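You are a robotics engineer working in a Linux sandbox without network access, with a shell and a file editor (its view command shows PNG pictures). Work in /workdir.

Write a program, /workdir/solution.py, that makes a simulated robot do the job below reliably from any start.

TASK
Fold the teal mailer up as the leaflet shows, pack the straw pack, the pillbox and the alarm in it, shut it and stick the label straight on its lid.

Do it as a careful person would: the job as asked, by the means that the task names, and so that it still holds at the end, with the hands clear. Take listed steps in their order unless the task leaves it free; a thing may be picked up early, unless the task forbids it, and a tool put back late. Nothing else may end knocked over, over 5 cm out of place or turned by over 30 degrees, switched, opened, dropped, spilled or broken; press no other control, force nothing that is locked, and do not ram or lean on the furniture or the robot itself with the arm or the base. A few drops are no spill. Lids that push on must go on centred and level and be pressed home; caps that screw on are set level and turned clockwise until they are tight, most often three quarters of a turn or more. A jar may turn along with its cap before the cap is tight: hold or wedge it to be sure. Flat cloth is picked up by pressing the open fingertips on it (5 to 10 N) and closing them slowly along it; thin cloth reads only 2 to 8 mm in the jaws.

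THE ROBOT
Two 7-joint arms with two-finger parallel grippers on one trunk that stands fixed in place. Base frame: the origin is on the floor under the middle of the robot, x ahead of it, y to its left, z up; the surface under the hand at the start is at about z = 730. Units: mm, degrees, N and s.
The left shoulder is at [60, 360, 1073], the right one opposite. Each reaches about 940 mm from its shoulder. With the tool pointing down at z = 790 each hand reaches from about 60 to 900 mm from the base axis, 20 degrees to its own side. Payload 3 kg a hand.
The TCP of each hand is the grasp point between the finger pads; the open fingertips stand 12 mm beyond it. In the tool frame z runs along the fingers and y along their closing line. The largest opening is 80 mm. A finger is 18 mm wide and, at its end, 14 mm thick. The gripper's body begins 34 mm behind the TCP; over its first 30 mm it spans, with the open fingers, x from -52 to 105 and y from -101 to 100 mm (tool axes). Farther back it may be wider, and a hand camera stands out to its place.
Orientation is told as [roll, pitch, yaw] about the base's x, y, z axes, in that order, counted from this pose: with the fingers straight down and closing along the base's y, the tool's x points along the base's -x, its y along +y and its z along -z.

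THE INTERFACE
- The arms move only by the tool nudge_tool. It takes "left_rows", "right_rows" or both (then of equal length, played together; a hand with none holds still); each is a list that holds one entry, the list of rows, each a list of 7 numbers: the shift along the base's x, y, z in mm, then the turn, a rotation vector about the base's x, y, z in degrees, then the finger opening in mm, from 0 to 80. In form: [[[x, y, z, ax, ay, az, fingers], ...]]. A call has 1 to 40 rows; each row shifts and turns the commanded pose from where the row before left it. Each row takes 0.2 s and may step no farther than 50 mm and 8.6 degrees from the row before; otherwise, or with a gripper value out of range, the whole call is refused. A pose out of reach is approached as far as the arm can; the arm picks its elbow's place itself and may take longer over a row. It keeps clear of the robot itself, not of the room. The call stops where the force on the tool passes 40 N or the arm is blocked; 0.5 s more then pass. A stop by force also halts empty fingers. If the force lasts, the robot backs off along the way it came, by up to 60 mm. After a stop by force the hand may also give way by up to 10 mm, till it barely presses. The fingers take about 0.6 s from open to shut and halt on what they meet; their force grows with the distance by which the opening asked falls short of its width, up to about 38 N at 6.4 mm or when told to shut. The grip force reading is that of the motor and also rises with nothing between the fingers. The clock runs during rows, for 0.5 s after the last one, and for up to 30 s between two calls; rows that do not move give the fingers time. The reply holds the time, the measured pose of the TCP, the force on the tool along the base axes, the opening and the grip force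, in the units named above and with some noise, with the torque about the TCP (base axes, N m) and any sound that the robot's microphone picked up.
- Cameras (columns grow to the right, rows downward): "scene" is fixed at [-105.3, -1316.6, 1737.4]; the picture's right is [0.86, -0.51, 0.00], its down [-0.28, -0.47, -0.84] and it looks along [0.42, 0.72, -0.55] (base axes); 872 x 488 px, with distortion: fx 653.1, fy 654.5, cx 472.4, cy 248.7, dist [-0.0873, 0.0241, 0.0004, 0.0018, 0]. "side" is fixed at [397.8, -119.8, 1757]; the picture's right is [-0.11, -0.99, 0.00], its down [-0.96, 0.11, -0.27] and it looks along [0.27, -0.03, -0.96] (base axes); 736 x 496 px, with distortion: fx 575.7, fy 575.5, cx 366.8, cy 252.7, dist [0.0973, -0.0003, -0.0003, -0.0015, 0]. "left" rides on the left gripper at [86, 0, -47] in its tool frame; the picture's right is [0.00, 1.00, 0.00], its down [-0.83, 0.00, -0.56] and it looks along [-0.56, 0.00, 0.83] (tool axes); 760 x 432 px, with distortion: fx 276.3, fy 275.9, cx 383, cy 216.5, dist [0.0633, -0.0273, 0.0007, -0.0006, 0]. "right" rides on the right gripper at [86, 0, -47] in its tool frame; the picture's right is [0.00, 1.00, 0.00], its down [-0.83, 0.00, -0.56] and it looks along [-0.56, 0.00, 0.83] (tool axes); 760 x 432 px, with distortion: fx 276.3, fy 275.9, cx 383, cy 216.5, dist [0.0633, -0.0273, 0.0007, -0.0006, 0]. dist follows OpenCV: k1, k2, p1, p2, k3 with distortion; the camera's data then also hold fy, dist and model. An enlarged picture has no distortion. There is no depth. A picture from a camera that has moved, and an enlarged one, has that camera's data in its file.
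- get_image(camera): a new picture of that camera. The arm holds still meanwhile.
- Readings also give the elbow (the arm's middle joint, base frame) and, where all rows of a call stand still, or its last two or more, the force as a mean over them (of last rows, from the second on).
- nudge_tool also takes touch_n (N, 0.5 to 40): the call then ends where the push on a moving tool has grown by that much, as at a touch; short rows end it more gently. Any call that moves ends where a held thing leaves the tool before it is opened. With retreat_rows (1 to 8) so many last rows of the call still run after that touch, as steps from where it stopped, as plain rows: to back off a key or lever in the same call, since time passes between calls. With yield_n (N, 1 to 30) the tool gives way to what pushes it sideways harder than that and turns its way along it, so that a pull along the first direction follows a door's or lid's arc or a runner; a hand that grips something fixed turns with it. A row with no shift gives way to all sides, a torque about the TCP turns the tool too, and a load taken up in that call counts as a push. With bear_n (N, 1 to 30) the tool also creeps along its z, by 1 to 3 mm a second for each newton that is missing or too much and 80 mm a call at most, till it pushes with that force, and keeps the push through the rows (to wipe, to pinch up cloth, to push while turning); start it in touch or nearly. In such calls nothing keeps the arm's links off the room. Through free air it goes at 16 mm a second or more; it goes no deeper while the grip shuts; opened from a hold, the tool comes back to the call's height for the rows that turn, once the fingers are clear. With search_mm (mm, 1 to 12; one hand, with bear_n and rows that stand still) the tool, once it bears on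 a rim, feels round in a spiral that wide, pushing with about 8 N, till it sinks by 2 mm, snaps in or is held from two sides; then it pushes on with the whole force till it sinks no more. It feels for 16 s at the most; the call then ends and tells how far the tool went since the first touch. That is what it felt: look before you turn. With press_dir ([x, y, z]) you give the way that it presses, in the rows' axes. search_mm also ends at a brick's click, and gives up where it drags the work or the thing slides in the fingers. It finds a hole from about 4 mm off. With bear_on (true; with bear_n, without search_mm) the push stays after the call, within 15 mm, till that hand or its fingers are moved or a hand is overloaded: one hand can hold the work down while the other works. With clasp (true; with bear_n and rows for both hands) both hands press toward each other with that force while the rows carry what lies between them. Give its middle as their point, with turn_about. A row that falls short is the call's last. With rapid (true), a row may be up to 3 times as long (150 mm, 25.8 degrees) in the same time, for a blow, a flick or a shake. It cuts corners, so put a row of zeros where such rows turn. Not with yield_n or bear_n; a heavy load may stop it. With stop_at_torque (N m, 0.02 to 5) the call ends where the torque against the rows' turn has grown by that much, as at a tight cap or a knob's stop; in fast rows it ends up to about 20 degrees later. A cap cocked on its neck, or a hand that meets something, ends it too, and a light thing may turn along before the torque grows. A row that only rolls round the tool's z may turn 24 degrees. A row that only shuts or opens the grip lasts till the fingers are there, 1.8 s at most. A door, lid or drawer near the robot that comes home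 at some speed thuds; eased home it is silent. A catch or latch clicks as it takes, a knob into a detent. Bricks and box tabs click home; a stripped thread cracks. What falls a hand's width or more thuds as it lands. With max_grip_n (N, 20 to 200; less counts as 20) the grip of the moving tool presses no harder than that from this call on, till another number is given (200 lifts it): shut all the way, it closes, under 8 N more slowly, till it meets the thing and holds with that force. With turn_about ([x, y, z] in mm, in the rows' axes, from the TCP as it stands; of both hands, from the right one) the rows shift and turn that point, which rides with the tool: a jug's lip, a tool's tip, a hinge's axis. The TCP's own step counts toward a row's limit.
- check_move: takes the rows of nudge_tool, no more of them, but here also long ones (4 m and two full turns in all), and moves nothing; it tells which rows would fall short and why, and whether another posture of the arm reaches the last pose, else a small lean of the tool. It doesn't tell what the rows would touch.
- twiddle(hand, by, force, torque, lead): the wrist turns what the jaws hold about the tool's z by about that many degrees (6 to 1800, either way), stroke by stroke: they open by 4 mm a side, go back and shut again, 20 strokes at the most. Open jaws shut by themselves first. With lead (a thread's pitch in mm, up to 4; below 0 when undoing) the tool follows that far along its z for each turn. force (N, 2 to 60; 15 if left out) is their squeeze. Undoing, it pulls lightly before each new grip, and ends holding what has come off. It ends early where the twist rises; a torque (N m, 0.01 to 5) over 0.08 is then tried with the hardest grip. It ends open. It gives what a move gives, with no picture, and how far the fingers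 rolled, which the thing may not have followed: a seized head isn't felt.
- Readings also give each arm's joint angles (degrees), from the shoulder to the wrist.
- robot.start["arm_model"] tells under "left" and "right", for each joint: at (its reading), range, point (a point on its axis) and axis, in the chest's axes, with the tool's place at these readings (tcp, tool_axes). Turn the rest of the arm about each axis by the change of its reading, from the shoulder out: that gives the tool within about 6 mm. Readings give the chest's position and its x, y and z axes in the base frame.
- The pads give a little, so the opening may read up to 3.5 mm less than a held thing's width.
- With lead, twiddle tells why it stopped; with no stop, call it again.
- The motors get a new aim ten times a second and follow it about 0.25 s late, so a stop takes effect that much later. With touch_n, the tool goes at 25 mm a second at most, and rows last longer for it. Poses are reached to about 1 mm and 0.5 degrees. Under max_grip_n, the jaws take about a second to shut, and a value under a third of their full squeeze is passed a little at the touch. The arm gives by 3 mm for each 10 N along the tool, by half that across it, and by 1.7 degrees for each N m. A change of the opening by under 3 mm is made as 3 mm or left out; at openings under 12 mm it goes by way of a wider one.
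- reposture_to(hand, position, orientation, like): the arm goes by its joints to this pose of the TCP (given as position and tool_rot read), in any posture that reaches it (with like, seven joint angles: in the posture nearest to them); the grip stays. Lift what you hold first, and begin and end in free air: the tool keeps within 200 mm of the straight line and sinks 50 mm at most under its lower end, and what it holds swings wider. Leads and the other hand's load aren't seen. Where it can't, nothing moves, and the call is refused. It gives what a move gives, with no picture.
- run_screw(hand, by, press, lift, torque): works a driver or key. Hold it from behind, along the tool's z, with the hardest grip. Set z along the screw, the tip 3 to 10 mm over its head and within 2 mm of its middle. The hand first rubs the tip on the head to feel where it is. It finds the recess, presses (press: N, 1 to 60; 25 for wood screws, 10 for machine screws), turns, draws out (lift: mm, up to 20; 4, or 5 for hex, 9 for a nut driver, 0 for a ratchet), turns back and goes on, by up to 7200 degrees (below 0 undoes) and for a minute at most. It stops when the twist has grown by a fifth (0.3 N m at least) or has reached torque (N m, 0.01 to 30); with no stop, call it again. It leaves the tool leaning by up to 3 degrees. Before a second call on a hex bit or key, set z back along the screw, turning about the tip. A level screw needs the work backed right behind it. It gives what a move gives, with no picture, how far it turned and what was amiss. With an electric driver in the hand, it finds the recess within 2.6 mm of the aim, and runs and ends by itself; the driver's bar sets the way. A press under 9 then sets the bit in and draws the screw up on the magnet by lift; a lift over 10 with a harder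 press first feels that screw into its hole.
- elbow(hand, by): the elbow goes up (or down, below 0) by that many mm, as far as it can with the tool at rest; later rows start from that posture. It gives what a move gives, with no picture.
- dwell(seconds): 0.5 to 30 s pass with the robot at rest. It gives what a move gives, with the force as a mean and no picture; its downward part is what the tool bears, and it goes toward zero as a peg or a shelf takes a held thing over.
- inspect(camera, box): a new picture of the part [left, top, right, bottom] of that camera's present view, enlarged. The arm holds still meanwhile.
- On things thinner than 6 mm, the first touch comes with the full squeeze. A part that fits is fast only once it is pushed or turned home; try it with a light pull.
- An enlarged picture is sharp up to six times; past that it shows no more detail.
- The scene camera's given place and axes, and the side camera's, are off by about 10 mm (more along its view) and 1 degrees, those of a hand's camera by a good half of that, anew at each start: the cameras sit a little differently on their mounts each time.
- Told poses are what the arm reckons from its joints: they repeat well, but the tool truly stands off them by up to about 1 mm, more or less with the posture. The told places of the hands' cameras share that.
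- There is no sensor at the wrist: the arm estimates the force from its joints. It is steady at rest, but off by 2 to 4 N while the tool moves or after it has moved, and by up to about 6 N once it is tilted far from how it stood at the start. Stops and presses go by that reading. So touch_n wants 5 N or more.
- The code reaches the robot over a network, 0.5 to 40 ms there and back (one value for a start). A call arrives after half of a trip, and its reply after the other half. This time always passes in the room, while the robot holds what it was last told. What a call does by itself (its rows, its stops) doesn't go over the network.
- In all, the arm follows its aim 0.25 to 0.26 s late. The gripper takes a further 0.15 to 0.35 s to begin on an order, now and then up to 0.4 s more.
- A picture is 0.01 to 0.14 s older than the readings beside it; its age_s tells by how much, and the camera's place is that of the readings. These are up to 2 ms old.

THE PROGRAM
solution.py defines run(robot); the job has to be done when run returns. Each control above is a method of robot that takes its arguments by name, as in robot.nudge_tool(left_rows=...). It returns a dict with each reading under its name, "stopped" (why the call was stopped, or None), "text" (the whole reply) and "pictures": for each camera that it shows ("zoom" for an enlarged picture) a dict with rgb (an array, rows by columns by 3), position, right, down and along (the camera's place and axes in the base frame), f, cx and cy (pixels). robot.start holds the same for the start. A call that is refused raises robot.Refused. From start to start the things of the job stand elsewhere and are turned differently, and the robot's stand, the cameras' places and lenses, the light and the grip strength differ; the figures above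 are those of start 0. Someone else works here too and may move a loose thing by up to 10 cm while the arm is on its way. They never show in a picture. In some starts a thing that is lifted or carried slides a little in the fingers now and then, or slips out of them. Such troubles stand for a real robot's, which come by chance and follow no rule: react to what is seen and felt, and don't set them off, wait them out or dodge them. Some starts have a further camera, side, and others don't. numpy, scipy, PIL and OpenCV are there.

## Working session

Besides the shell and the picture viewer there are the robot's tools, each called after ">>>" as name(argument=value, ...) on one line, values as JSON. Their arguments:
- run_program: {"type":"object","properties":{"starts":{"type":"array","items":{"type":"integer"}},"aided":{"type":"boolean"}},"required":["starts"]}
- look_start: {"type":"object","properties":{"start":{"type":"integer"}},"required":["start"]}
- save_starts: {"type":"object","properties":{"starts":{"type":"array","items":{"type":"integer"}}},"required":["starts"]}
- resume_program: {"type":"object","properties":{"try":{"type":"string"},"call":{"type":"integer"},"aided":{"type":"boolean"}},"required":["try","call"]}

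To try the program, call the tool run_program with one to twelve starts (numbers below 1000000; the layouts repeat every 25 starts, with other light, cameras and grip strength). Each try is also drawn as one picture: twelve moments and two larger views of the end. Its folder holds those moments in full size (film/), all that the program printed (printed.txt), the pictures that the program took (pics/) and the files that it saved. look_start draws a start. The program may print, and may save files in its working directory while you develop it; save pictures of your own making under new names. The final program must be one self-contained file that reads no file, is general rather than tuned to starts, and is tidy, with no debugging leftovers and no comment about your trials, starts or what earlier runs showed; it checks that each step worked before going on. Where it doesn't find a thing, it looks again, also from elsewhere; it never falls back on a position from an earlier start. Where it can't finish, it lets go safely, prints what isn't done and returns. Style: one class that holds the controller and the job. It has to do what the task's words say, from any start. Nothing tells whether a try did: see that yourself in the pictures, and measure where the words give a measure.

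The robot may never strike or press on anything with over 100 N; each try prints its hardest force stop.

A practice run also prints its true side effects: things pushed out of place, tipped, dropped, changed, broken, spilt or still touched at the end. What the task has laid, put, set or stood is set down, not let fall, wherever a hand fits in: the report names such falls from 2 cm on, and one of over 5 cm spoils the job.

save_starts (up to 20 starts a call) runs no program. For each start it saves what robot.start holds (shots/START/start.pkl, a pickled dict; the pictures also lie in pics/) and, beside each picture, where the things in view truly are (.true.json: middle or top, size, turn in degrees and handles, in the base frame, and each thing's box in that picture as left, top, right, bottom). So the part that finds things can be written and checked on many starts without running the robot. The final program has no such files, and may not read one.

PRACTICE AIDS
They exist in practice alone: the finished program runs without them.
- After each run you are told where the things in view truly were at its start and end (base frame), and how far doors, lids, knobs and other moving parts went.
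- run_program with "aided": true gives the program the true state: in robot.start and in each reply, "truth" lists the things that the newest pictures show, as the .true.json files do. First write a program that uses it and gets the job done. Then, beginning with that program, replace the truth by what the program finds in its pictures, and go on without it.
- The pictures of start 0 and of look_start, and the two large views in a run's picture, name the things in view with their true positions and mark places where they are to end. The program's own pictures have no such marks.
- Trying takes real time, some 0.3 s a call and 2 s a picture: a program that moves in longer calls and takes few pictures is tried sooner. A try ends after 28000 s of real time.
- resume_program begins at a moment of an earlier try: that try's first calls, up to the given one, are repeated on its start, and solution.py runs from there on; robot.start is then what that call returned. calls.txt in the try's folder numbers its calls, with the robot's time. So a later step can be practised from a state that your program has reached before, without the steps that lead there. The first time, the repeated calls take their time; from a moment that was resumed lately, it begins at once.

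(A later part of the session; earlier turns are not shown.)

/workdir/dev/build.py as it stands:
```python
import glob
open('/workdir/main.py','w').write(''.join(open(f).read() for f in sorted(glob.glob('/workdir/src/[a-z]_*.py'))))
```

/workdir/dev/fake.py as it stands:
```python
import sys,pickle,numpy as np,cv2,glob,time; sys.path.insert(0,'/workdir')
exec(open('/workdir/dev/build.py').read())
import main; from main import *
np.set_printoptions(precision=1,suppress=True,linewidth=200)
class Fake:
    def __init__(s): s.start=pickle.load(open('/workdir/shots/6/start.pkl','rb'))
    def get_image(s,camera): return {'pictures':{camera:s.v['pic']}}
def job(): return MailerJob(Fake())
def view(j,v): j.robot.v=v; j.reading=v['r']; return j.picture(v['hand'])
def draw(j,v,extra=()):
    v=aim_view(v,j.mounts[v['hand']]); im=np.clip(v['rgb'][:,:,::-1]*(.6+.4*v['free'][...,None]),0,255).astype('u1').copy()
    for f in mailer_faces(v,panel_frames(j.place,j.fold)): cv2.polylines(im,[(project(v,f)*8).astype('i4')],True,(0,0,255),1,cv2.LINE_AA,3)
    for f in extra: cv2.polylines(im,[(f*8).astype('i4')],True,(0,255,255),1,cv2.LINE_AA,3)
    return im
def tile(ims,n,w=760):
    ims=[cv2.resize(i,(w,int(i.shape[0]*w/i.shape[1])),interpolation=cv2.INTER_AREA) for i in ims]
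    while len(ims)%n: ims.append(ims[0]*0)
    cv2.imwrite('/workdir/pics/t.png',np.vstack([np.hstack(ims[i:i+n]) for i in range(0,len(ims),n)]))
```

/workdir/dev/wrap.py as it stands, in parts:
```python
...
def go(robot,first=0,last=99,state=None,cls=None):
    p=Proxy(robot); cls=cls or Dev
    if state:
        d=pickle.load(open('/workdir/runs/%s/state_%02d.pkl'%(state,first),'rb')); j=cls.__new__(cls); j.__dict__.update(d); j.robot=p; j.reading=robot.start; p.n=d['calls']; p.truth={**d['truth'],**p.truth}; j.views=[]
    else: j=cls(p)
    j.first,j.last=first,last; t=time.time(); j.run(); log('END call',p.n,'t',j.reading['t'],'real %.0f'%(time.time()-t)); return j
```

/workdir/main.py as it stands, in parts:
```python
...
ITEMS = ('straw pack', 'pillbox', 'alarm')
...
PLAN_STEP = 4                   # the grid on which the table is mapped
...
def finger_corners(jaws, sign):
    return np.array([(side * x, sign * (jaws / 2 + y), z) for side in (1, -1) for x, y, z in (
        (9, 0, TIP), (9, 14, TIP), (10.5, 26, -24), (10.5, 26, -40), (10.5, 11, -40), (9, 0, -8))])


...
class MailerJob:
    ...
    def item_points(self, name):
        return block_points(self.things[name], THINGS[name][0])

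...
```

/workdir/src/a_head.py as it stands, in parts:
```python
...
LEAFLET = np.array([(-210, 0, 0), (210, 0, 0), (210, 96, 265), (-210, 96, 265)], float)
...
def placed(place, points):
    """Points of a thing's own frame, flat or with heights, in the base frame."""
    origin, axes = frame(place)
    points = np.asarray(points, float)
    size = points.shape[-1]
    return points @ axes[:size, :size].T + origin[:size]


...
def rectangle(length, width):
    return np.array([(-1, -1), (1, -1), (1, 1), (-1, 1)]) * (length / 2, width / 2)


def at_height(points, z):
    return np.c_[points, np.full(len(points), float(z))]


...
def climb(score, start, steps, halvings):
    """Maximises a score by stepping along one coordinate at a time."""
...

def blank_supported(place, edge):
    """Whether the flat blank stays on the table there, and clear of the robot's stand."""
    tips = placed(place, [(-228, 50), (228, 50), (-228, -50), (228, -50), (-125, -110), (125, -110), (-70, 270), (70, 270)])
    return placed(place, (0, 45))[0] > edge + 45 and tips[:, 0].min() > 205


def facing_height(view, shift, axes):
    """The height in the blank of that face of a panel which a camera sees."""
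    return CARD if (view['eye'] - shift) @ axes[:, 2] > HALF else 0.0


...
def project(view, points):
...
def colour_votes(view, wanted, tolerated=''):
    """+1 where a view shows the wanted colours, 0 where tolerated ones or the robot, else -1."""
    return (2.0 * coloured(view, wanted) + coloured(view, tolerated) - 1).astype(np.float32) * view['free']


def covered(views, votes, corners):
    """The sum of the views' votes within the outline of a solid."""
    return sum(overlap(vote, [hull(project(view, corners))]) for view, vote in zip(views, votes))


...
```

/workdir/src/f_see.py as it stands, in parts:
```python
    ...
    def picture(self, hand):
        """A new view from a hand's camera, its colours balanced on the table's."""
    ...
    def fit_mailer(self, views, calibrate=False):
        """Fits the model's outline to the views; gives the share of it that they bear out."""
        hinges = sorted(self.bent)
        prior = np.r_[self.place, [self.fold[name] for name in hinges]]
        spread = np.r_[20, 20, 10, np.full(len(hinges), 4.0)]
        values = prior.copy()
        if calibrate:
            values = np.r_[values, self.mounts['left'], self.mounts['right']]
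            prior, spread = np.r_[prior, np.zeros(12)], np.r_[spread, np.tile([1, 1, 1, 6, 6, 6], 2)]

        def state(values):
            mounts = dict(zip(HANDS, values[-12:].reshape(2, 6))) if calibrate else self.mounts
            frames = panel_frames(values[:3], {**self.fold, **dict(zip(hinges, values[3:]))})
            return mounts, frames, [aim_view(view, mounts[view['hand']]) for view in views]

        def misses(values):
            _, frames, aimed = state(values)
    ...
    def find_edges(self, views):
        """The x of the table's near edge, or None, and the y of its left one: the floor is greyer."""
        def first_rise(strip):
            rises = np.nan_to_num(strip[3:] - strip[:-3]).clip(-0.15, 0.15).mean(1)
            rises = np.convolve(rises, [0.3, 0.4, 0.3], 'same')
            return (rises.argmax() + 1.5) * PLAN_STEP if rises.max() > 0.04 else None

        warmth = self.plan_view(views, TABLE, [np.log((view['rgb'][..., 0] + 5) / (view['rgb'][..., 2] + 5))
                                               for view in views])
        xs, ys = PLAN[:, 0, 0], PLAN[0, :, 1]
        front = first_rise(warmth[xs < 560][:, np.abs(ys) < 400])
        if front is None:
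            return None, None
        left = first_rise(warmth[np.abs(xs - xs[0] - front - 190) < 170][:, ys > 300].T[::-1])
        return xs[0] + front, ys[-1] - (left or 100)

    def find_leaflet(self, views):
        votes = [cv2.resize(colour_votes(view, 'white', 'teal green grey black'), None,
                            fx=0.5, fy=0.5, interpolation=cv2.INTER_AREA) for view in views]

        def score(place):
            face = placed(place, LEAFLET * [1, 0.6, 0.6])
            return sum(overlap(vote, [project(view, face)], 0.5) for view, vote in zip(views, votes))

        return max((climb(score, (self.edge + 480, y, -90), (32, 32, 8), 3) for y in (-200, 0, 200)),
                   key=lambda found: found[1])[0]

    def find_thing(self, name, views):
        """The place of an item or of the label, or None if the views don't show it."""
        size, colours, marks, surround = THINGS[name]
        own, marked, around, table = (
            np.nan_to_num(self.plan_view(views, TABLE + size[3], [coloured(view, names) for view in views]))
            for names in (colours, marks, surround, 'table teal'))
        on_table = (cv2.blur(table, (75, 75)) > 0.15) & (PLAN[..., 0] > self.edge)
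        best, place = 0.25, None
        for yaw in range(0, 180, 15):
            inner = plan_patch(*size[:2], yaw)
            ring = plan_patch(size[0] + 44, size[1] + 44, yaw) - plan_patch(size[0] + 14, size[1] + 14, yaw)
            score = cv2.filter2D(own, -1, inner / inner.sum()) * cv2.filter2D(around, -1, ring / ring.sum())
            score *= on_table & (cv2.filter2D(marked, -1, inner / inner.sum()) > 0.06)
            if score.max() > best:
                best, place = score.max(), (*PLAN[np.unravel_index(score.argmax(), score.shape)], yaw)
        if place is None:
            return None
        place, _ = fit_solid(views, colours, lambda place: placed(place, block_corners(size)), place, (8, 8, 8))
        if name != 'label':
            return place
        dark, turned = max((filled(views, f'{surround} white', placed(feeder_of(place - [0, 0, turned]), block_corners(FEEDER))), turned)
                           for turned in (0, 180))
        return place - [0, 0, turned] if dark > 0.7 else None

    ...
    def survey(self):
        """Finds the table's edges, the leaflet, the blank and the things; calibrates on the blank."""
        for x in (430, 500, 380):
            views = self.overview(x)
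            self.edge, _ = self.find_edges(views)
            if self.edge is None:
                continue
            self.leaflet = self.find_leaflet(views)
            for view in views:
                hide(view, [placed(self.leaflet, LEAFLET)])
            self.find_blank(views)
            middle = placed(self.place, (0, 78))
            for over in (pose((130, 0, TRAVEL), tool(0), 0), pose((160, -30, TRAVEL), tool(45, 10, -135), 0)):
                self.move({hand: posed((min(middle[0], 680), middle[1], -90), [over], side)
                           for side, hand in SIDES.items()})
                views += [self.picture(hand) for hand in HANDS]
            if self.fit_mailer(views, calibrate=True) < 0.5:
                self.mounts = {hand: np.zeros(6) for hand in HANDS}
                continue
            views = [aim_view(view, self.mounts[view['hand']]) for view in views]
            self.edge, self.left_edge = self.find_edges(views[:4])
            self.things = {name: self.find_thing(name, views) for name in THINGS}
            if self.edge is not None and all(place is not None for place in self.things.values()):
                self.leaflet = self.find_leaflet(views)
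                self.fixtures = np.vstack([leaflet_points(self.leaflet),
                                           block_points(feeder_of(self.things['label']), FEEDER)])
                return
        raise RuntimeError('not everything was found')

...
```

>>> run_program(starts=[125,126,127,128], aided=true)

```text
start 125: the program ran to its end; ended at 14 s after 13 calls; force stops 0; side effects: none; picture: runs/062_start125/film.png
truly, at the start (base frame, mm): teal mailer middle [615.0, -197.0, 731.0], turned -50.0 degrees; straw pack middle [654.0, 167.0, 738.0], turned -102.0 degrees; teal mailer inside top [618.0, -195.0, 733.0], turned -50.0 degrees; pillbox middle [544.0, 79.0, 738.0], turned -176.0 degrees; alarm middle [730.0, 230.0, 737.0], turned -99.0 degrees; label middle [617.0, -499.0, 805.0], turned -97.0 degrees; teal mailer front wall middle [552.0, -250.0, 731.0], turned to 0.0 degrees (shut 90.0, open 0.0); teal mailer left front ear middle [480.0, -163.0, 731.0], turned to -0.0 degrees (shut 90.0, open 0.0); teal mailer right front ear middle [624.0, -336.0, 731.0], turned to -0.0 degrees (shut 90.0, open 0.0); teal mailer left outer wall middle [535.0, -101.0, 731.0], turned to -0.0 degrees (shut 90.0, open 0.0); teal mailer right outer wall middle [695.0, -293.0, 731.0], turned to -0.0 degrees (shut 90.0, open 0.0); label feeder middle [660.0, -505.0, 767.0], turned -97.0 degrees; teal mailer left wall top middle [513.0, -74.0, 731.0], turned to -0.0 degrees (shut 90.0, open 0.0); teal mailer right wall top middle [717.0, -320.0, 731.0], turned to -0.0 degrees (shut 90.0, open 0.0); teal mailer left inner wall middle [491.0, -48.0, 731.0], turned to -0.0 degrees (shut 90.0, open 0.0); teal mailer right inner wall middle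 [739.0, -346.0, 731.0], turned to -0.0 degrees (shut 90.0, open 0.0)
truly, at the end (base frame, mm): teal mailer middle [615.0, -197.0, 731.0], turned -50.0 degrees; straw pack middle [654.0, 167.0, 738.0], turned -102.0 degrees; teal mailer inside top [618.0, -195.0, 733.0], turned -50.0 degrees; pillbox middle [544.0, 79.0, 738.0], turned -176.0 degrees; alarm middle [730.0, 230.0, 737.0], turned -99.0 degrees; label middle [617.0, -499.0, 805.0], turned -97.0 degrees; teal mailer right front ear middle [624.0, -336.0, 731.0], turned to -0.0 degrees (shut 90.0, open 0.0); teal mailer left lid wing middle [674.0, -11.0, 731.0], turned to 0.0 degrees (shut 90.0, open 0.0); teal mailer right outer wall middle [695.0, -293.0, 731.0], turned to -0.0 degrees (shut 90.0, open 0.0); teal mailer right wall top middle [717.0, -320.0, 731.0], turned to -0.0 degrees (shut 90.0, open 0.0); teal mailer left back ear middle [606.0, -59.0, 731.0], turned to 0.0 degrees (shut 90.0, open 0.0); teal mailer right inner wall middle [739.0, -346.0, 731.0], turned to -0.0 degrees (shut 90.0, open 0.0); teal mailer front wall middle [552.0, -250.0, 731.0], turned to 0.0 degrees (shut 90.0, open 0.0); teal mailer right back ear middle [750.0, -231.0, 731.0], turned to 0.0 degrees (shut 90.0, open 0.0); label feeder middle [660.0, -505.0, 767.0], turned -97.0 degrees; teal mailer lid middle [741.0, -92.0, 731.0], turned to -0.0 degrees (shut 90.0, open 0.0)
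truly, parts that move: teal mailer front wall turns from 90 (shut) to 0 (open) degrees: 0 at the start, 0 to 0 on the way, 0 at the end; teal mailer left front ear turns from 90 (shut) to 0 (open) degrees: -0 at the start, -0 to -0 on the way, -0 at the end; teal mailer right front ear turns from 90 (shut) to 0 (open) degrees: -0 at the start, -0 to -0 on the way, -0 at the end; teal mailer left outer wall turns from 90 (shut) to 0 (open) degrees: -0 at the start, -0 to -0 on the way, -0 at the end; teal mailer right outer wall turns from 90 (shut) to 0 (open) degrees: -0 at the start, -0 to -0 on the way, -0 at the end; teal mailer left wall top turns from 90 (shut) to 0 (open) degrees: -0 at the start, -0 to -0 on the way, -0 at the end; teal mailer right wall top turns from 90 (shut) to 0 (open) degrees: -0 at the start, -0 to -0 on the way, -0 at the end; teal mailer left inner wall turns from 90 (shut) to 0 (open) degrees: -0 at the start, -0 to -0 on the way, -0 at the end
The mailer is folded, packed, shut and labelled.

start 126: the program ran to its end; ended at 14 s after 13 calls; force stops 0; side effects: none; picture: runs/062_start126/film.png
truly, at the start (base frame, mm): teal mailer middle [587.0, 11.0, 731.0], turned -77.0 degrees; straw pack middle [718.0, 434.0, 738.0], turned -97.0 degrees; teal mailer inside top [591.0, 12.0, 733.0], turned -77.0 degrees; pillbox middle [807.0, 318.0, 738.0], turned 124.0 degrees; alarm middle [572.0, 371.0, 737.0], turned -153.0 degrees; label middle [725.0, -372.0, 805.0], turned -102.0 degrees; teal mailer right front ear middle [532.0, -116.0, 731.0], turned to -0.0 degrees (shut 90.0, open 0.0); teal mailer right outer wall middle [614.0, -111.0, 731.0], turned to -0.0 degrees (shut 90.0, open 0.0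); teal mailer right wall top middle [622.0, -145.0, 731.0], turned to -0.0 degrees (shut 90.0, open 0.0); teal mailer right inner wall middle [629.0, -178.0, 731.0], turned to -0.0 degrees (shut 90.0, open 0.0); teal mailer front wall middle [506.0, -7.0, 731.0], turned to 0.0 degrees (shut 90.0, open 0.0); teal mailer right back ear middle [691.0, -80.0, 731.0], turned to 0.0 degrees (shut 90.0, open 0.0); teal mailer back wall middle [668.0, 30.0, 731.0], turned to -0.0 degrees (shut 90.0, open 0.0); teal mailer left inner wall middle [544.0, 200.0, 731.0], turned to -0.0 degrees (shut 90.0, open 0.0); teal mailer right lid wing middle [770.0, -55.0, 731.0], turned to 0.0 degrees (shut 90.0, open 0.0); teal mailer left wall top middle [552.0, 167.0, 731.0], turned to -0.0 degrees (shut 90.0, open 0.0)
truly, at the end (base frame, mm): teal mailer middle [587.0, 11.0, 731.0], turned -77.0 degrees; straw pack middle [718.0, 434.0, 738.0], turned -97.0 degrees; teal mailer inside top [591.0, 12.0, 733.0], turned -77.0 degrees; pillbox middle [807.0, 318.0, 738.0], turned 124.0 degrees; alarm middle [572.0, 371.0, 737.0], turned -153.0 degrees; label middle [725.0, -372.0, 805.0], turned -102.0 degrees; teal mailer right wall top middle [622.0, -145.0, 731.0], turned to -0.0 degrees (shut 90.0, open 0.0); teal mailer right outer wall middle [614.0, -111.0, 731.0], turned to -0.0 degrees (shut 90.0, open 0.0); teal mailer left back ear middle [642.0, 139.0, 731.0], turned to 0.0 degrees (shut 90.0, open 0.0); teal mailer right inner wall middle [629.0, -178.0, 731.0], turned to -0.0 degrees (shut 90.0, open 0.0); teal mailer right back ear middle [691.0, -80.0, 731.0], turned to 0.0 degrees (shut 90.0, open 0.0); teal mailer left wall top middle [552.0, 167.0, 731.0], turned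 to -0.0 degrees (shut 90.0, open 0.0); teal mailer left inner wall middle [544.0, 200.0, 731.0], turned to -0.0 degrees (shut 90.0, open 0.0); teal mailer left outer wall middle [559.0, 133.0, 731.0], turned to -0.0 degrees (shut 90.0, open 0.0); teal mailer left lid wing middle [724.0, 150.0, 731.0], turned to 0.0 degrees (shut 90.0, open 0.0); teal mailer right front ear middle [532.0, -116.0, 731.0], turned to -0.0 degrees (shut 90.0, open 0.0)
truly, parts that move: teal mailer right front ear turns from 90 (shut) to 0 (open) degrees: -0 at the start, -0 to -0 on the way, -0 at the end; teal mailer right outer wall turns from 90 (shut) to 0 (open) degrees: -0 at the start, -0 to -0 on the way, -0 at the end; teal mailer right wall top turns from 90 (shut) to 0 (open) degrees: -0 at the start, -0 to -0 on the way, -0 at the end; teal mailer right inner wall turns from 90 (shut) to 0 (open) degrees: -0 at the start, -0 to -0 on the way, -0 at the end; teal mailer front wall turns from 90 (shut) to 0 (open) degrees: 0 at the start, 0 to 0 on the way, 0 at the end; teal mailer right back ear turns from 90 (shut) to 0 (open) degrees: 0 at the start, 0 to 0 on the way, 0 at the end; teal mailer back wall turns from 90 (shut) to 0 (open) degrees: -0 at the start, -0 to -0 on the way, -0 at the end; teal mailer left inner wall turns from 90 (shut) to 0 (open) degrees: -0 at the start, -0 to -0 on the way, -0 at the end
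The mailer is folded, packed, shut and labelled.

start 127: the program ran to its end; ended at 13 s after 13 calls; force stops 0; side effects: none; picture: runs/062_start127/film.png
truly, at the start (base frame, mm): teal mailer middle [550.0, -129.0, 731.0], turned -91.0 degrees; straw pack middle [551.0, 356.0, 738.0], turned 20.0 degrees; teal mailer inside top [554.0, -129.0, 733.0], turned -91.0 degrees; pillbox middle [744.0, 181.0, 738.0], turned -162.0 degrees; alarm middle [861.0, 8.0, 737.0], turned 115.0 degrees; label middle [613.0, -456.0, 805.0], turned -78.0 degrees; teal mailer right front ear middle [468.0, -241.0, 731.0], turned to -0.0 degrees (shut 90.0, open 0.0); teal mailer right wall top middle [549.0, -289.0, 731.0], turned to -0.0 degrees (shut 90.0, open 0.0); teal mailer right outer wall middle [549.0, -254.0, 731.0], turned to -0.0 degrees (shut 90.0, open 0.0); teal mailer right inner wall middle [549.0, -323.0, 731.0], turned to -0.0 degrees (shut 90.0, open 0.0); teal mailer left inner wall middle [552.0, 64.0, 731.0], turned to -0.0 degrees (shut 90.0, open 0.0); teal mailer front wall middle [468.0, -129.0, 731.0], turned to 0.0 degrees (shut 90.0, open 0.0); teal mailer right back ear middle [631.0, -243.0, 731.0], turned to 0.0 degrees (shut 90.0, open 0.0); teal mailer left wall top middle [552.0, 31.0, 731.0], turned to -0.0 degrees (shut 90.0, open 0.0); label feeder middle [655.0, -447.0, 767.0], turned -78.0 degrees; teal mailer left back ear middle [633.0, -18.0, 731.0], turned to 0.0 degrees (shut 90.0, open 0.0)
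truly, at the end (base frame, mm): teal mailer middle [550.0, -129.0, 731.0], turned -91.0 degrees; straw pack middle [551.0, 356.0, 738.0], turned 20.0 degrees; teal mailer inside top [554.0, -129.0, 733.0], turned -91.0 degrees; pillbox middle [744.0, 181.0, 738.0], turned -162.0 degrees; alarm middle [861.0, 8.0, 737.0], turned 115.0 degrees; label middle [613.0, -456.0, 805.0], turned -78.0 degrees; teal mailer left wall top middle [552.0, 31.0, 731.0], turned to -0.0 degrees (shut 90.0, open 0.0); teal mailer right wall top middle [549.0, -289.0, 731.0], turned to -0.0 degrees (shut 90.0, open 0.0); teal mailer left outer wall middle [552.0, -4.0, 731.0], turned to -0.0 degrees (shut 90.0, open 0.0); teal mailer right back ear middle [631.0, -243.0, 731.0], turned to 0.0 degrees (shut 90.0, open 0.0); teal mailer right outer wall middle [549.0, -254.0, 731.0], turned to -0.0 degrees (shut 90.0, open 0.0); teal mailer right inner wall middle [549.0, -323.0, 731.0], turned to -0.0 degrees (shut 90.0, open 0.0); teal mailer left inner wall middle [552.0, 64.0, 731.0], turned to -0.0 degrees (shut 90.0, open 0.0); teal mailer left back ear middle [633.0, -18.0, 731.0], turned to 0.0 degrees (shut 90.0, open 0.0); label feeder middle [655.0, -447.0, 767.0], turned -78.0 degrees; teal mailer right lid wing middle [714.0, -236.0, 731.0], turned to 0.0 degrees (shut 90.0, open 0.0)
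truly, parts that move: teal mailer right front ear turns from 90 (shut) to 0 (open) degrees: -0 at the start, -0 to -0 on the way, -0 at the end; teal mailer right wall top turns from 90 (shut) to 0 (open) degrees: -0 at the start, -0 to -0 on the way, -0 at the end; teal mailer right outer wall turns from 90 (shut) to 0 (open) degrees: -0 at the start, -0 to -0 on the way, -0 at the end; teal mailer right inner wall turns from 90 (shut) to 0 (open) degrees: -0 at the start, -0 to -0 on the way, -0 at the end; teal mailer left inner wall turns from 90 (shut) to 0 (open) degrees: -0 at the start, -0 to -0 on the way, -0 at the end; teal mailer front wall turns from 90 (shut) to 0 (open) degrees: 0 at the start, 0 to 0 on the way, 0 at the end; teal mailer right back ear turns from 90 (shut) to 0 (open) degrees: 0 at the start, 0 to 0 on the way, 0 at the end; teal mailer left wall top turns from 90 (shut) to 0 (open) degrees: -0 at the start, -0 to -0 on the way, -0 at the end
The mailer is folded, packed, shut and labelled.

start 128: the program ran to its end; ended at 14 s after 13 calls; force stops 0; side effects: none; picture: runs/062_start128/film.png
truly, at the start (base frame, mm): teal mailer middle [505.0, 33.0, 731.0], turned -71.0 degrees; straw pack middle [687.0, 451.0, 738.0], turned -169.0 degrees; teal mailer inside top [508.0, 34.0, 733.0], turned -71.0 degrees; pillbox middle [558.0, 292.0, 738.0], turned -87.0 degrees; alarm middle [725.0, 298.0, 737.0], turned 0.0 degrees; label middle [669.0, -275.0, 805.0], turned -93.0 degrees; teal mailer left inner wall middle [441.0, 216.0, 731.0], turned to -0.0 degrees (shut 90.0, open 0.0); teal mailer right wall top middle [557.0, -118.0, 731.0], turned to -0.0 degrees (shut 90.0, open 0.0); teal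 mailer left wall top middle [452.0, 184.0, 731.0], turned to -0.0 degrees (shut 90.0, open 0.0); teal mailer right outer wall middle [546.0, -85.0, 731.0], turned to -0.0 degrees (shut 90.0, open 0.0); teal mailer right inner wall middle [569.0, -150.0, 731.0], turned to -0.0 degrees (shut 90.0, open 0.0); teal mailer right back ear middle [619.0, -46.0, 731.0], turned to 0.0 degrees (shut 90.0, open 0.0); teal mailer left back ear middle [545.0, 166.0, 731.0], turned to 0.0 degrees (shut 90.0, open 0.0); teal mailer left outer wall middle [463.0, 151.0, 731.0], turned to -0.0 degrees (shut 90.0, open 0.0); teal mailer right front ear middle [465.0, -100.0, 731.0], turned to -0.0 degrees (shut 90.0, open 0.0); teal mailer left lid wing middle [625.0, 186.0, 731.0], turned to 0.0 degrees (shut 90.0, open 0.0)
truly, at the end (base frame, mm): teal mailer middle [505.0, 33.0, 731.0], turned -71.0 degrees; straw pack middle [687.0, 451.0, 738.0], turned -169.0 degrees; teal mailer inside top [508.0, 34.0, 733.0], turned -71.0 degrees; pillbox middle [558.0, 292.0, 738.0], turned -87.0 degrees; alarm middle [725.0, 298.0, 737.0], turned 0.0 degrees; label middle [669.0, -275.0, 805.0], turned -93.0 degrees; teal mailer right outer wall middle [546.0, -85.0, 731.0], turned to -0.0 degrees (shut 90.0, open 0.0); teal mailer right wall top middle [557.0, -118.0, 731.0], turned to -0.0 degrees (shut 90.0, open 0.0); teal mailer left back ear middle [545.0, 166.0, 731.0], turned to 0.0 degrees (shut 90.0, open 0.0); teal mailer right inner wall middle [569.0, -150.0, 731.0], turned to -0.0 degrees (shut 90.0, open 0.0); teal mailer right front ear middle [465.0, -100.0, 731.0], turned to -0.0 degrees (shut 90.0, open 0.0); teal mailer left lid wing middle [625.0, 186.0, 731.0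], turned to 0.0 degrees (shut 90.0, open 0.0); teal mailer left wall top middle [452.0, 184.0, 731.0], turned to -0.0 degrees (shut 90.0, open 0.0); teal mailer right back ear middle [619.0, -46.0, 731.0], turned to 0.0 degrees (shut 90.0, open 0.0); teal mailer left inner wall middle [441.0, 216.0, 731.0], turned to -0.0 degrees (shut 90.0, open 0.0); teal mailer left outer wall middle [463.0, 151.0, 731.0], turned to -0.0 degrees (shut 90.0, open 0.0)
truly, parts that move: teal mailer left inner wall turns from 90 (shut) to 0 (open) degrees: -0 at the start, -0 to -0 on the way, -0 at the end; teal mailer right wall top turns from 90 (shut) to 0 (open) degrees: -0 at the start, -0 to -0 on the way, -0 at the end; teal mailer left wall top turns from 90 (shut) to 0 (open) degrees: -0 at the start, -0 to -0 on the way, -0 at the end; teal mailer right outer wall turns from 90 (shut) to 0 (open) degrees: -0 at the start, -0 to -0 on the way, -0 at the end; teal mailer right inner wall turns from 90 (shut) to 0 (open) degrees: -0 at the start, -0 to -0 on the way, -0 at the end; teal mailer right back ear turns from 90 (shut) to 0 (open) degrees: 0 at the start, 0 to 0 on the way, 0 at the end; teal mailer left back ear turns from 90 (shut) to 0 (open) degrees: 0 at the start, 0 to 0 on the way, 0 at the end; teal mailer left outer wall turns from 90 (shut) to 0 (open) degrees: -0 at the start, -0 to -0 on the way, -0 at the end
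The mailer is folded, packed, shut and labelled.
```

```bash
cd /workdir && cat runs/062_*/log.txt; sed -i 's/    j.first,j.last=first,last; t=time.time(); j.run()/    j.first,j.last=first,last; t=time.time()\n    if last<99: print("(partial run: steps %d..%d only)"%(first,last-1))\n    j.run()/' dev/wrap.py
```

```text
STEP 0 find the things call 0 t 0.0
      find straw pack 8 [654.8 167.2  77.5] err [ 0.8  0.2 -0.5]
      find pillbox 8 [545.5  80.    4.5] err [1.5 1.  0.5]
      find alarm 8 [729.2 227.5  75. ] err [-0.8 -2.5 -6. ]
      find label 8 [ 617.2 -500.2  -97.8] err [ 0.2 -1.2 -0.8]
END call 13 t 13.7 real 27
430.0 648.0 [ 942.  -80. -104.] [ 615.6 -197.4  -50.3] [-0.2  0.2 -0.1] 0.9965277777777778 {'left': array([-0. , -0.4, -0.7, -0.3,  2.6, 17.8]), 'right': array([ 0.5, -0.1, -0.2,  1.7, -0.3,  4.8])}
STEP 0 find the things call 0 t 0.0
      find straw pack 8 [722.8 436.8  83. ] err [4.8 2.8 0. ]
      find pillbox 8 [810. 317. 123.] err [ 3. -1. -1.]
      find alarm 8 [575.5 371.5  29.2] err [3.5 0.5 2.2]
      find label 8 [ 723.  -372.5 -104. ] err [-2.  -0.5 -2. ]
END call 13 t 14.4 real 31
382.0 586.0 [926.  84. -94.] [587.2  12.7 -77.7] [ 1.5 -1.   0.4] 0.9638694638694638 {'left': array([  0.2,   0.3,  -0.7,  -3.8,   1.9, -16.9]), 'right': array([-0.5, -0.3, -0.4,  4.6,  3.7,  3.5])}
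STEP 0 find the things call 0 t 0.0
      find straw pack 8 [550.8 358.   20.2] err [-0.2  2.   0.2]
      find pillbox 8 [744.8 180.   19. ] err [ 0.8 -1.   1. ]
      find alarm 8 [860.  12. 112.] err [-1.  4. -3.]
      find label 8 [ 610.8 -455.2  -78. ] err [-2.2  0.8  0. ]
END call 13 t 13.2 real 29
426.0 486.0 [1290.  472.  -44.] [ 549.4 -128.   -90.6] [1.5 1.1 0.1] 0.9972082635399219 {'left': array([ 0.2, -0. , -0.2, -3.6,  1. ,  4. ]), 'right': array([-0. ,  0.2,  0.3,  9.3, -3.7,  3.8])}
STEP 0 find the things call 0 t 0.0
      find straw pack 8 [685.  451.2  13. ] err [-2.   0.2  2. ]
      find pillbox 8 [557.  291.5  94. ] err [-1.  -0.5  1. ]
      find alarm 8 [721. 294.   3.] err [-4. -4.  3.]
      find label 8 [ 668.8 -277.   -93.2] err [-0.2 -2.  -0.2]
END call 13 t 13.9 real 30
334.0 582.0 [854.  88. -98.] [503.4  32.  -70.7] [-0.6  1.4 -0.2] 0.9983277591973244 {'left': array([ 0. ,  0. ,  0.3,  1.1,  0.6, -8.6]), 'right': array([-0. ,  0. , -0.1,  1.3,  6.2,  5.1])}
```

```bash
cd /workdir && ls runs/062_start127/pics | head -30; cat dev/tile.py; python dev/tile.py pics/t.png 2 760 $(ls runs/062_start127/pics/*left.png runs/062_start127/pics/*right.png | sort | sed -n 3,6p)
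```

```text
000_left.json
000_left.png
000_right.json
000_right.png
000_scene.json
000_scene.png
000_side.json
000_side.png
003_left.json
003_left.png
004_right.json
004_right.png
006_left.json
006_left.png
007_right.json
007_right.png
010_left.json
010_left.png
011_right.json
011_right.png
013_left.json
013_left.png
014_right.json
014_right.png
import sys,cv2,numpy as np,os
# tile.py out cols width files...
out=sys.argv[1]; cols=int(sys.argv[2]); w=int(sys.argv[3]); fs=sys.argv[4:]
ims=[]
for f in fs:
    im=cv2.imread(f); h=int(im.shape[0]*w/im.shape[1]); im=cv2.resize(im,(w,h),interpolation=cv2.INTER_AREA)
    cv2.putText(im,os.path.basename(f)[:-4],(3,14),0,0.5,(0,0,255),1); ims.append(im)
rows=[]
for i in range(0,len(ims),cols):
    r=ims[i:i+cols]; H=max(a.shape[0] for a in r)
    R=np.zeros((H,w*cols,3),np.uint8)
    for j,a in enumerate(r): R[:a.shape[0],j*w:(j+1)*w]=a
    rows.append(R)
cv2.imwrite(out,np.vstack(rows))
```

View /workdir/pics/t.png

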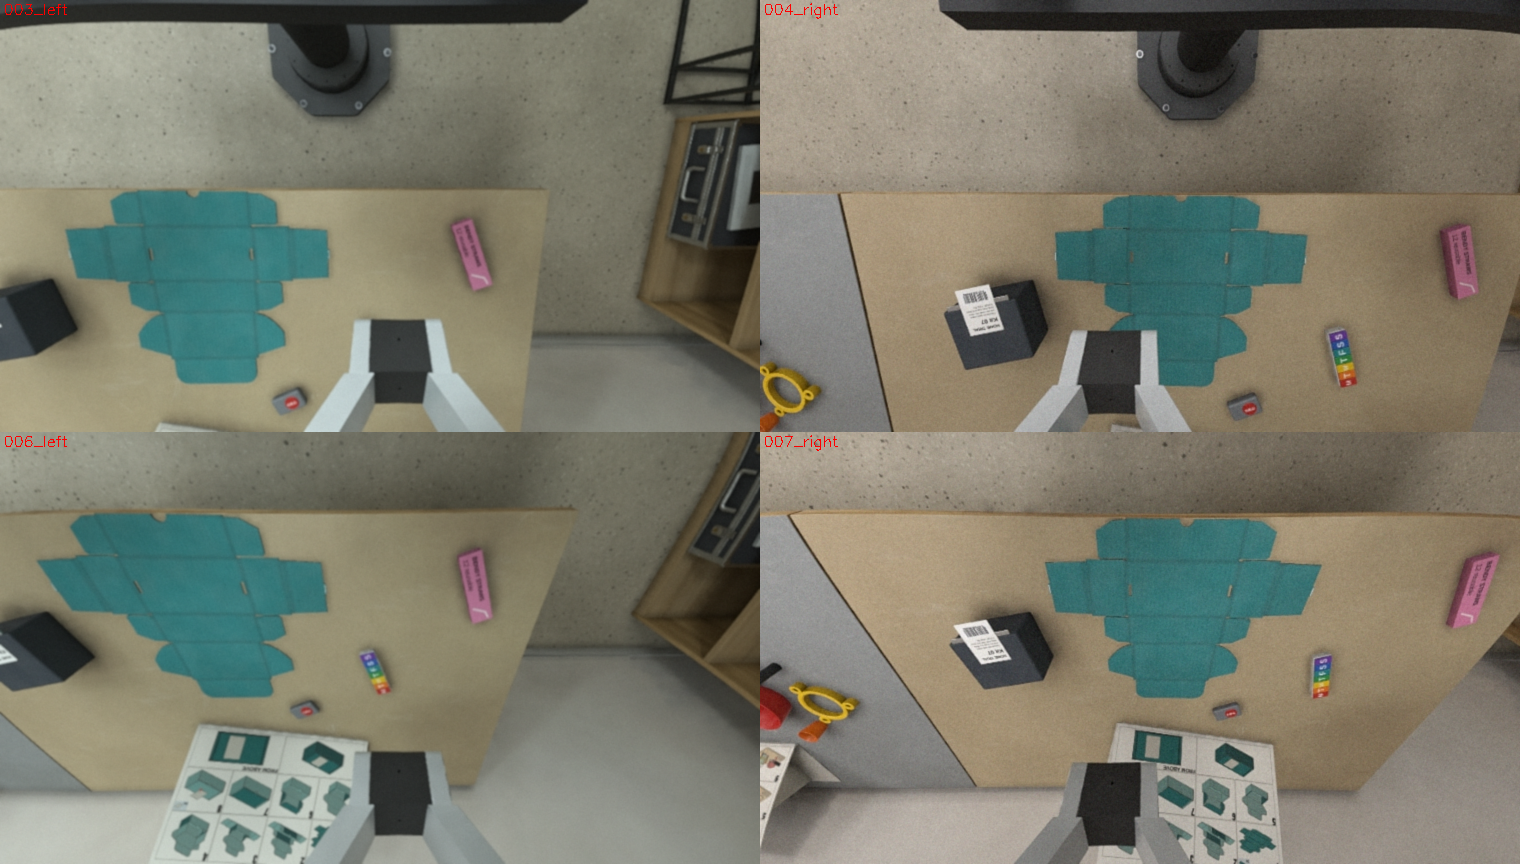

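```bash
cd /workdir && cat runs/062_start127/pics/003_left.json | head -c 700; echo; python - <<'E'
def sub(path, old, new):
    s=open(path).read(); assert s.count(old)==1,(path,old,s.count(old)); open(path,'w').write(s.replace(old,new))
s=open('src/f_see.py').read(); a=s.index('    def find_leaflet'); b=s.index('    def find_thing')
s=s[:a]+'''    def find_leaflet(self, views):
        """The leaflet stands at the back: white and teal, with bare table before it and beside it."""
        votes = [colour_votes(view, 'white teal green', 'grey black') for view in views]
        bare = [colour_votes(view, 'table', 'teal') for view in views]
        before = at_height(rectangle(440, 24) - (0, 14), 0)

        def score(place):
            if not 400 < place[0] - self.edge < 580:
                return -np.inf
            return (covered(views, votes, placed(place, LEAFLET * [1, 0.3, 0.3]))
                    + covered(views, bare, placed(place, before)))

        return max((climb(score, (self.edge + 490, y, -90), (32, 32, 8), 3) for y in (-200, 0, 200)),
                   key=lambda found: found[1])[0]

'''+s[b:]
open('src/f_see.py','w').write(s)
sub('src/f_see.py',"np.tile([1, 1, 1, 6, 6, 6], 2)","np.tile([0.7, 0.7, 0.7, 5, 5, 11], 2)")
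s=open('src/a_head.py').read(); a=s.index('def blank_supported'); b=s.index('def facing_height')
s=s[:a]+'''def blank_supported(place, edge):
    return placed(place, (0, 45))[0] > edge + 45


'''+s[b:]
open('src/a_head.py','w').write(s)
E
cat >> dev/fake.py <<'E'
import json
def load(j,png):
    """a view from a saved picture; only the viewer's own fingers are masked"""
    c=json.load(open(png[:-3]+'json')); hand='left' if 'left' in png.split('/')[-1] else 'right'; c['rgb']=cv2.imread(png)[:,:,::-1]
    ax=np.array([c['right'],c['down'],c['along']]).T@np.array([[0,1,0],[-.8275,0,-.5615],[-.5615,0,.8275]]); ax=Rotation.from_matrix(ax).as_matrix()
    tcp=np.array(c['position'])-ax@[86,0,-47]; g=getattr(j,'g',0)
    j.robot_solids=lambda h:[tcp+finger_corners(g,k)@ax.T for k in(1,-1)]
    j.robot.v={'pic':c}; return j.picture(hand)
E
cat > dev/t_leaf.py <<'E'
from fake import *
ims=[]
for s in sorted(glob.glob('/workdir/runs/062_start*')):
    j=job(); d=pickle.load(open(s+'/state_01.pkl','rb')); j.mounts,j.gains,j.place,j.edge=d['mounts'],d['gains'],d['place'],d['edge']
    vs=[load(j,p) for p in sorted(glob.glob(s+'/pics/*[tf]t.png')+glob.glob(s+'/pics/*ht.png'))[2:]]; t=time.time(); L=j.find_leaflet(vs[:4]); print(s[-3:],L,d['leaflet'],time.time()-t)
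    ims+=[draw(j,v,[project(v,placed(L,LEAFLET)),project(v,np.array([[j.edge,y,730] for y in range(-500,500,50)]+[[x,d['left_edge'],730] for x in range(int(j.edge),1000,50)]))]) for v in vs[2:4]]
for s in sorted(glob.glob('/workdir/runs/061_start*')):
    V=pickle.load(open(s+'/views.pkl','rb')); j=job(); j.mounts,j.gains,j.place=pickle.load(open(s+'/cal.pkl','rb'))
    vs=[view(j,v) for v in V[:6]]; j.edge,le=j.find_edges(vs[:2]); print(s[-3:],j.edge,le,j.find_leaflet(vs))
tile(ims,4,400)
E
cd dev && python t_leaf.py
```

```text
{"position": [371.8, 200.4, 1217.9], "right": [-0.0012, 1.0, 0.0014], "down": [0.9764, 0.0008, 0.2157], "along": [0.2157, 0.0017, -0.9764], "f": 276.3, "cx": 383.0, "cy": 216.5, "fy": 275.9, "dist": [0.0633, -0.0273, 0.0007, -0.0006, 0], "model": "radial", "age_s": 0.04}
125 [ 928.  -96. -100.] [ 942.  -80. -104.] 0.5685863494873047
126 [920.  96. -93.] [926.  84. -94.] 0.6471314430236816
127 [ 960.  -56. -101.] [1290.  472.  -44.] 0.6516969203948975
128 [848.  96. -98.] [854.  88. -98.] 0.5653514862060547
100 430.0 434.0 [ 932.  -96. -102.]
101 386.0 586.0 [916.  96. -93.]
102 430.0 486.0 [ 960.  -56. -105.]
103 334.0 582.0 [848.  96. -98.]
104 334.0 434.0 [ 788. -264.  -86.]
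105 386.0 638.0 [860.   8. -92.]
110 434.0 586.0 [944.  -8. -86.]
112 386.0 534.0 [892. -72. -86.]
114 430.0 486.0 [920.  36. -87.]
116 286.0 634.0 [ 788.  104. -108.]
120 334.0 634.0 [868. 144. -78.]
122 430.0 434.0 [928. -56. -96.]
```

View /workdir/pics/t.png

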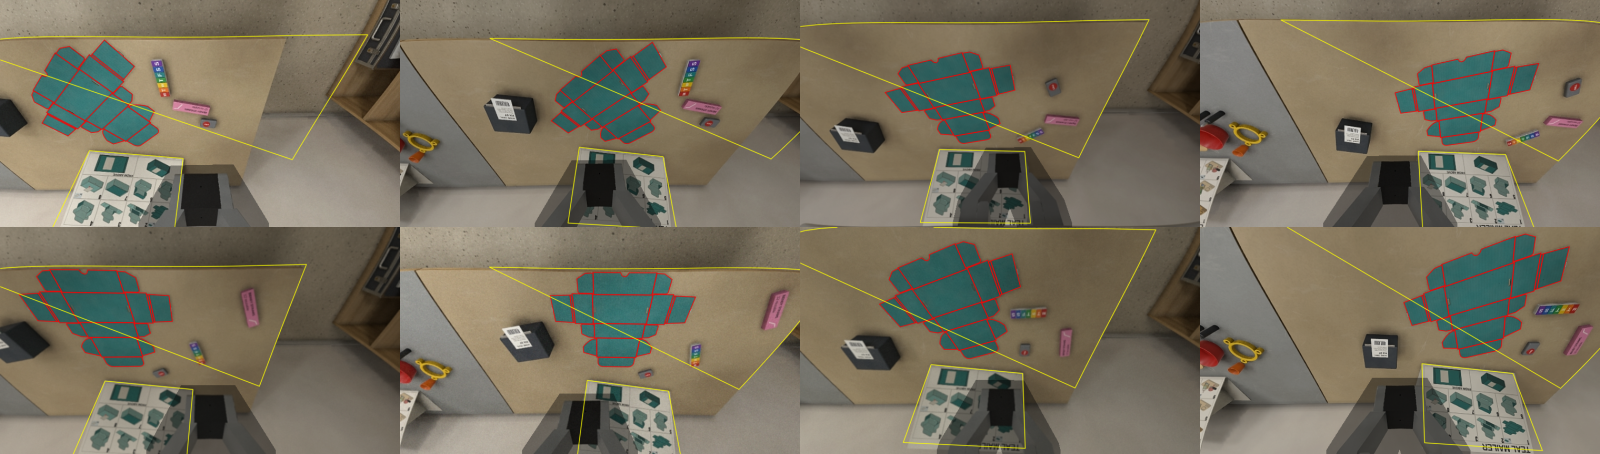

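```bash
cd /workdir && python - <<'E'
def sub(path, old, new):
    s=open(path).read(); assert s.count(old)==1,(path,old,s.count(old)); open(path,'w').write(s.replace(old,new))
sub('src/f_see.py','''        """The x of the table's near edge, or None, and the y of its left one: the floor is greyer."""''','''        """The x of the table's near edge and the y of its left one, or None: the floor is greyer."""''')
sub('src/f_see.py','''            rises = np.nan_to_num(strip[3:] - strip[:-3]).clip(-0.15, 0.15).mean(1)
            rises = np.convolve(rises, [0.3, 0.4, 0.3], 'same')
            return (rises.argmax() + 1.5) * PLAN_STEP if rises.max() > 0.04 else None
''','''            rises = np.nan_to_num(strip[4:] - strip[:-4]).clip(-0.15, 0.15).mean(1)
            rises = np.convolve(rises, [0.3, 0.4, 0.3], 'same')
            print(rises.max(), np.sort(rises)[-8])
            return (rises.argmax() + 2) * PLAN_STEP if rises.max() > 0.03 else None
''')
sub('src/f_see.py',"return xs[0] + front, ys[-1] - (left or 100)","return xs[0] + front, left and ys[-1] - left")
sub('src/f_see.py',"                self.leaflet = self.find_leaflet(views)\n                self.fixtures","                self.left_edge = self.left_edge or max(self.item_points(name)[:, 1].max() for name in ITEMS) + 30\n                self.leaflet = self.find_leaflet(views)\n                self.fixtures")
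E
cat > dev/t_edge.py <<'E'
from fake import *
np.set_printoptions(precision=3)
for s in sorted(glob.glob('/workdir/runs/062_start*')):
    j=job(); d=pickle.load(open(s+'/state_01.pkl','rb')); j.mounts,j.gains,j.place,j.edge=d['mounts'],d['gains'],d['place'],d['edge']
    vs=[load(j,p) for p in sorted(glob.glob(s+'/pics/*[tf]t.png')+glob.glob(s+'/pics/*ht.png'))[2:6]]; print(s[-3:],j.find_edges(vs))
E
cd dev && python t_edge.py
```

```text
0.13409787942216994 0.018986376105391202
0.04794779149076295 0.02384591855108738
125 (np.float64(428.0), np.float64(440.0))
0.11968818747867495 0.02164267909212328
0.11733097140751189 0.020106263086199755
126 (np.float64(380.0), np.float64(588.0))
0.10183681685271555 0.01950986085824631
0.08919137514063291 0.02170134937834172
127 (np.float64(424.0), np.float64(488.0))
0.1206116047601404 0.02037737655330144
0.12125776929159959 0.021916758503232686
128 (np.float64(332.0), np.float64(584.0))
```

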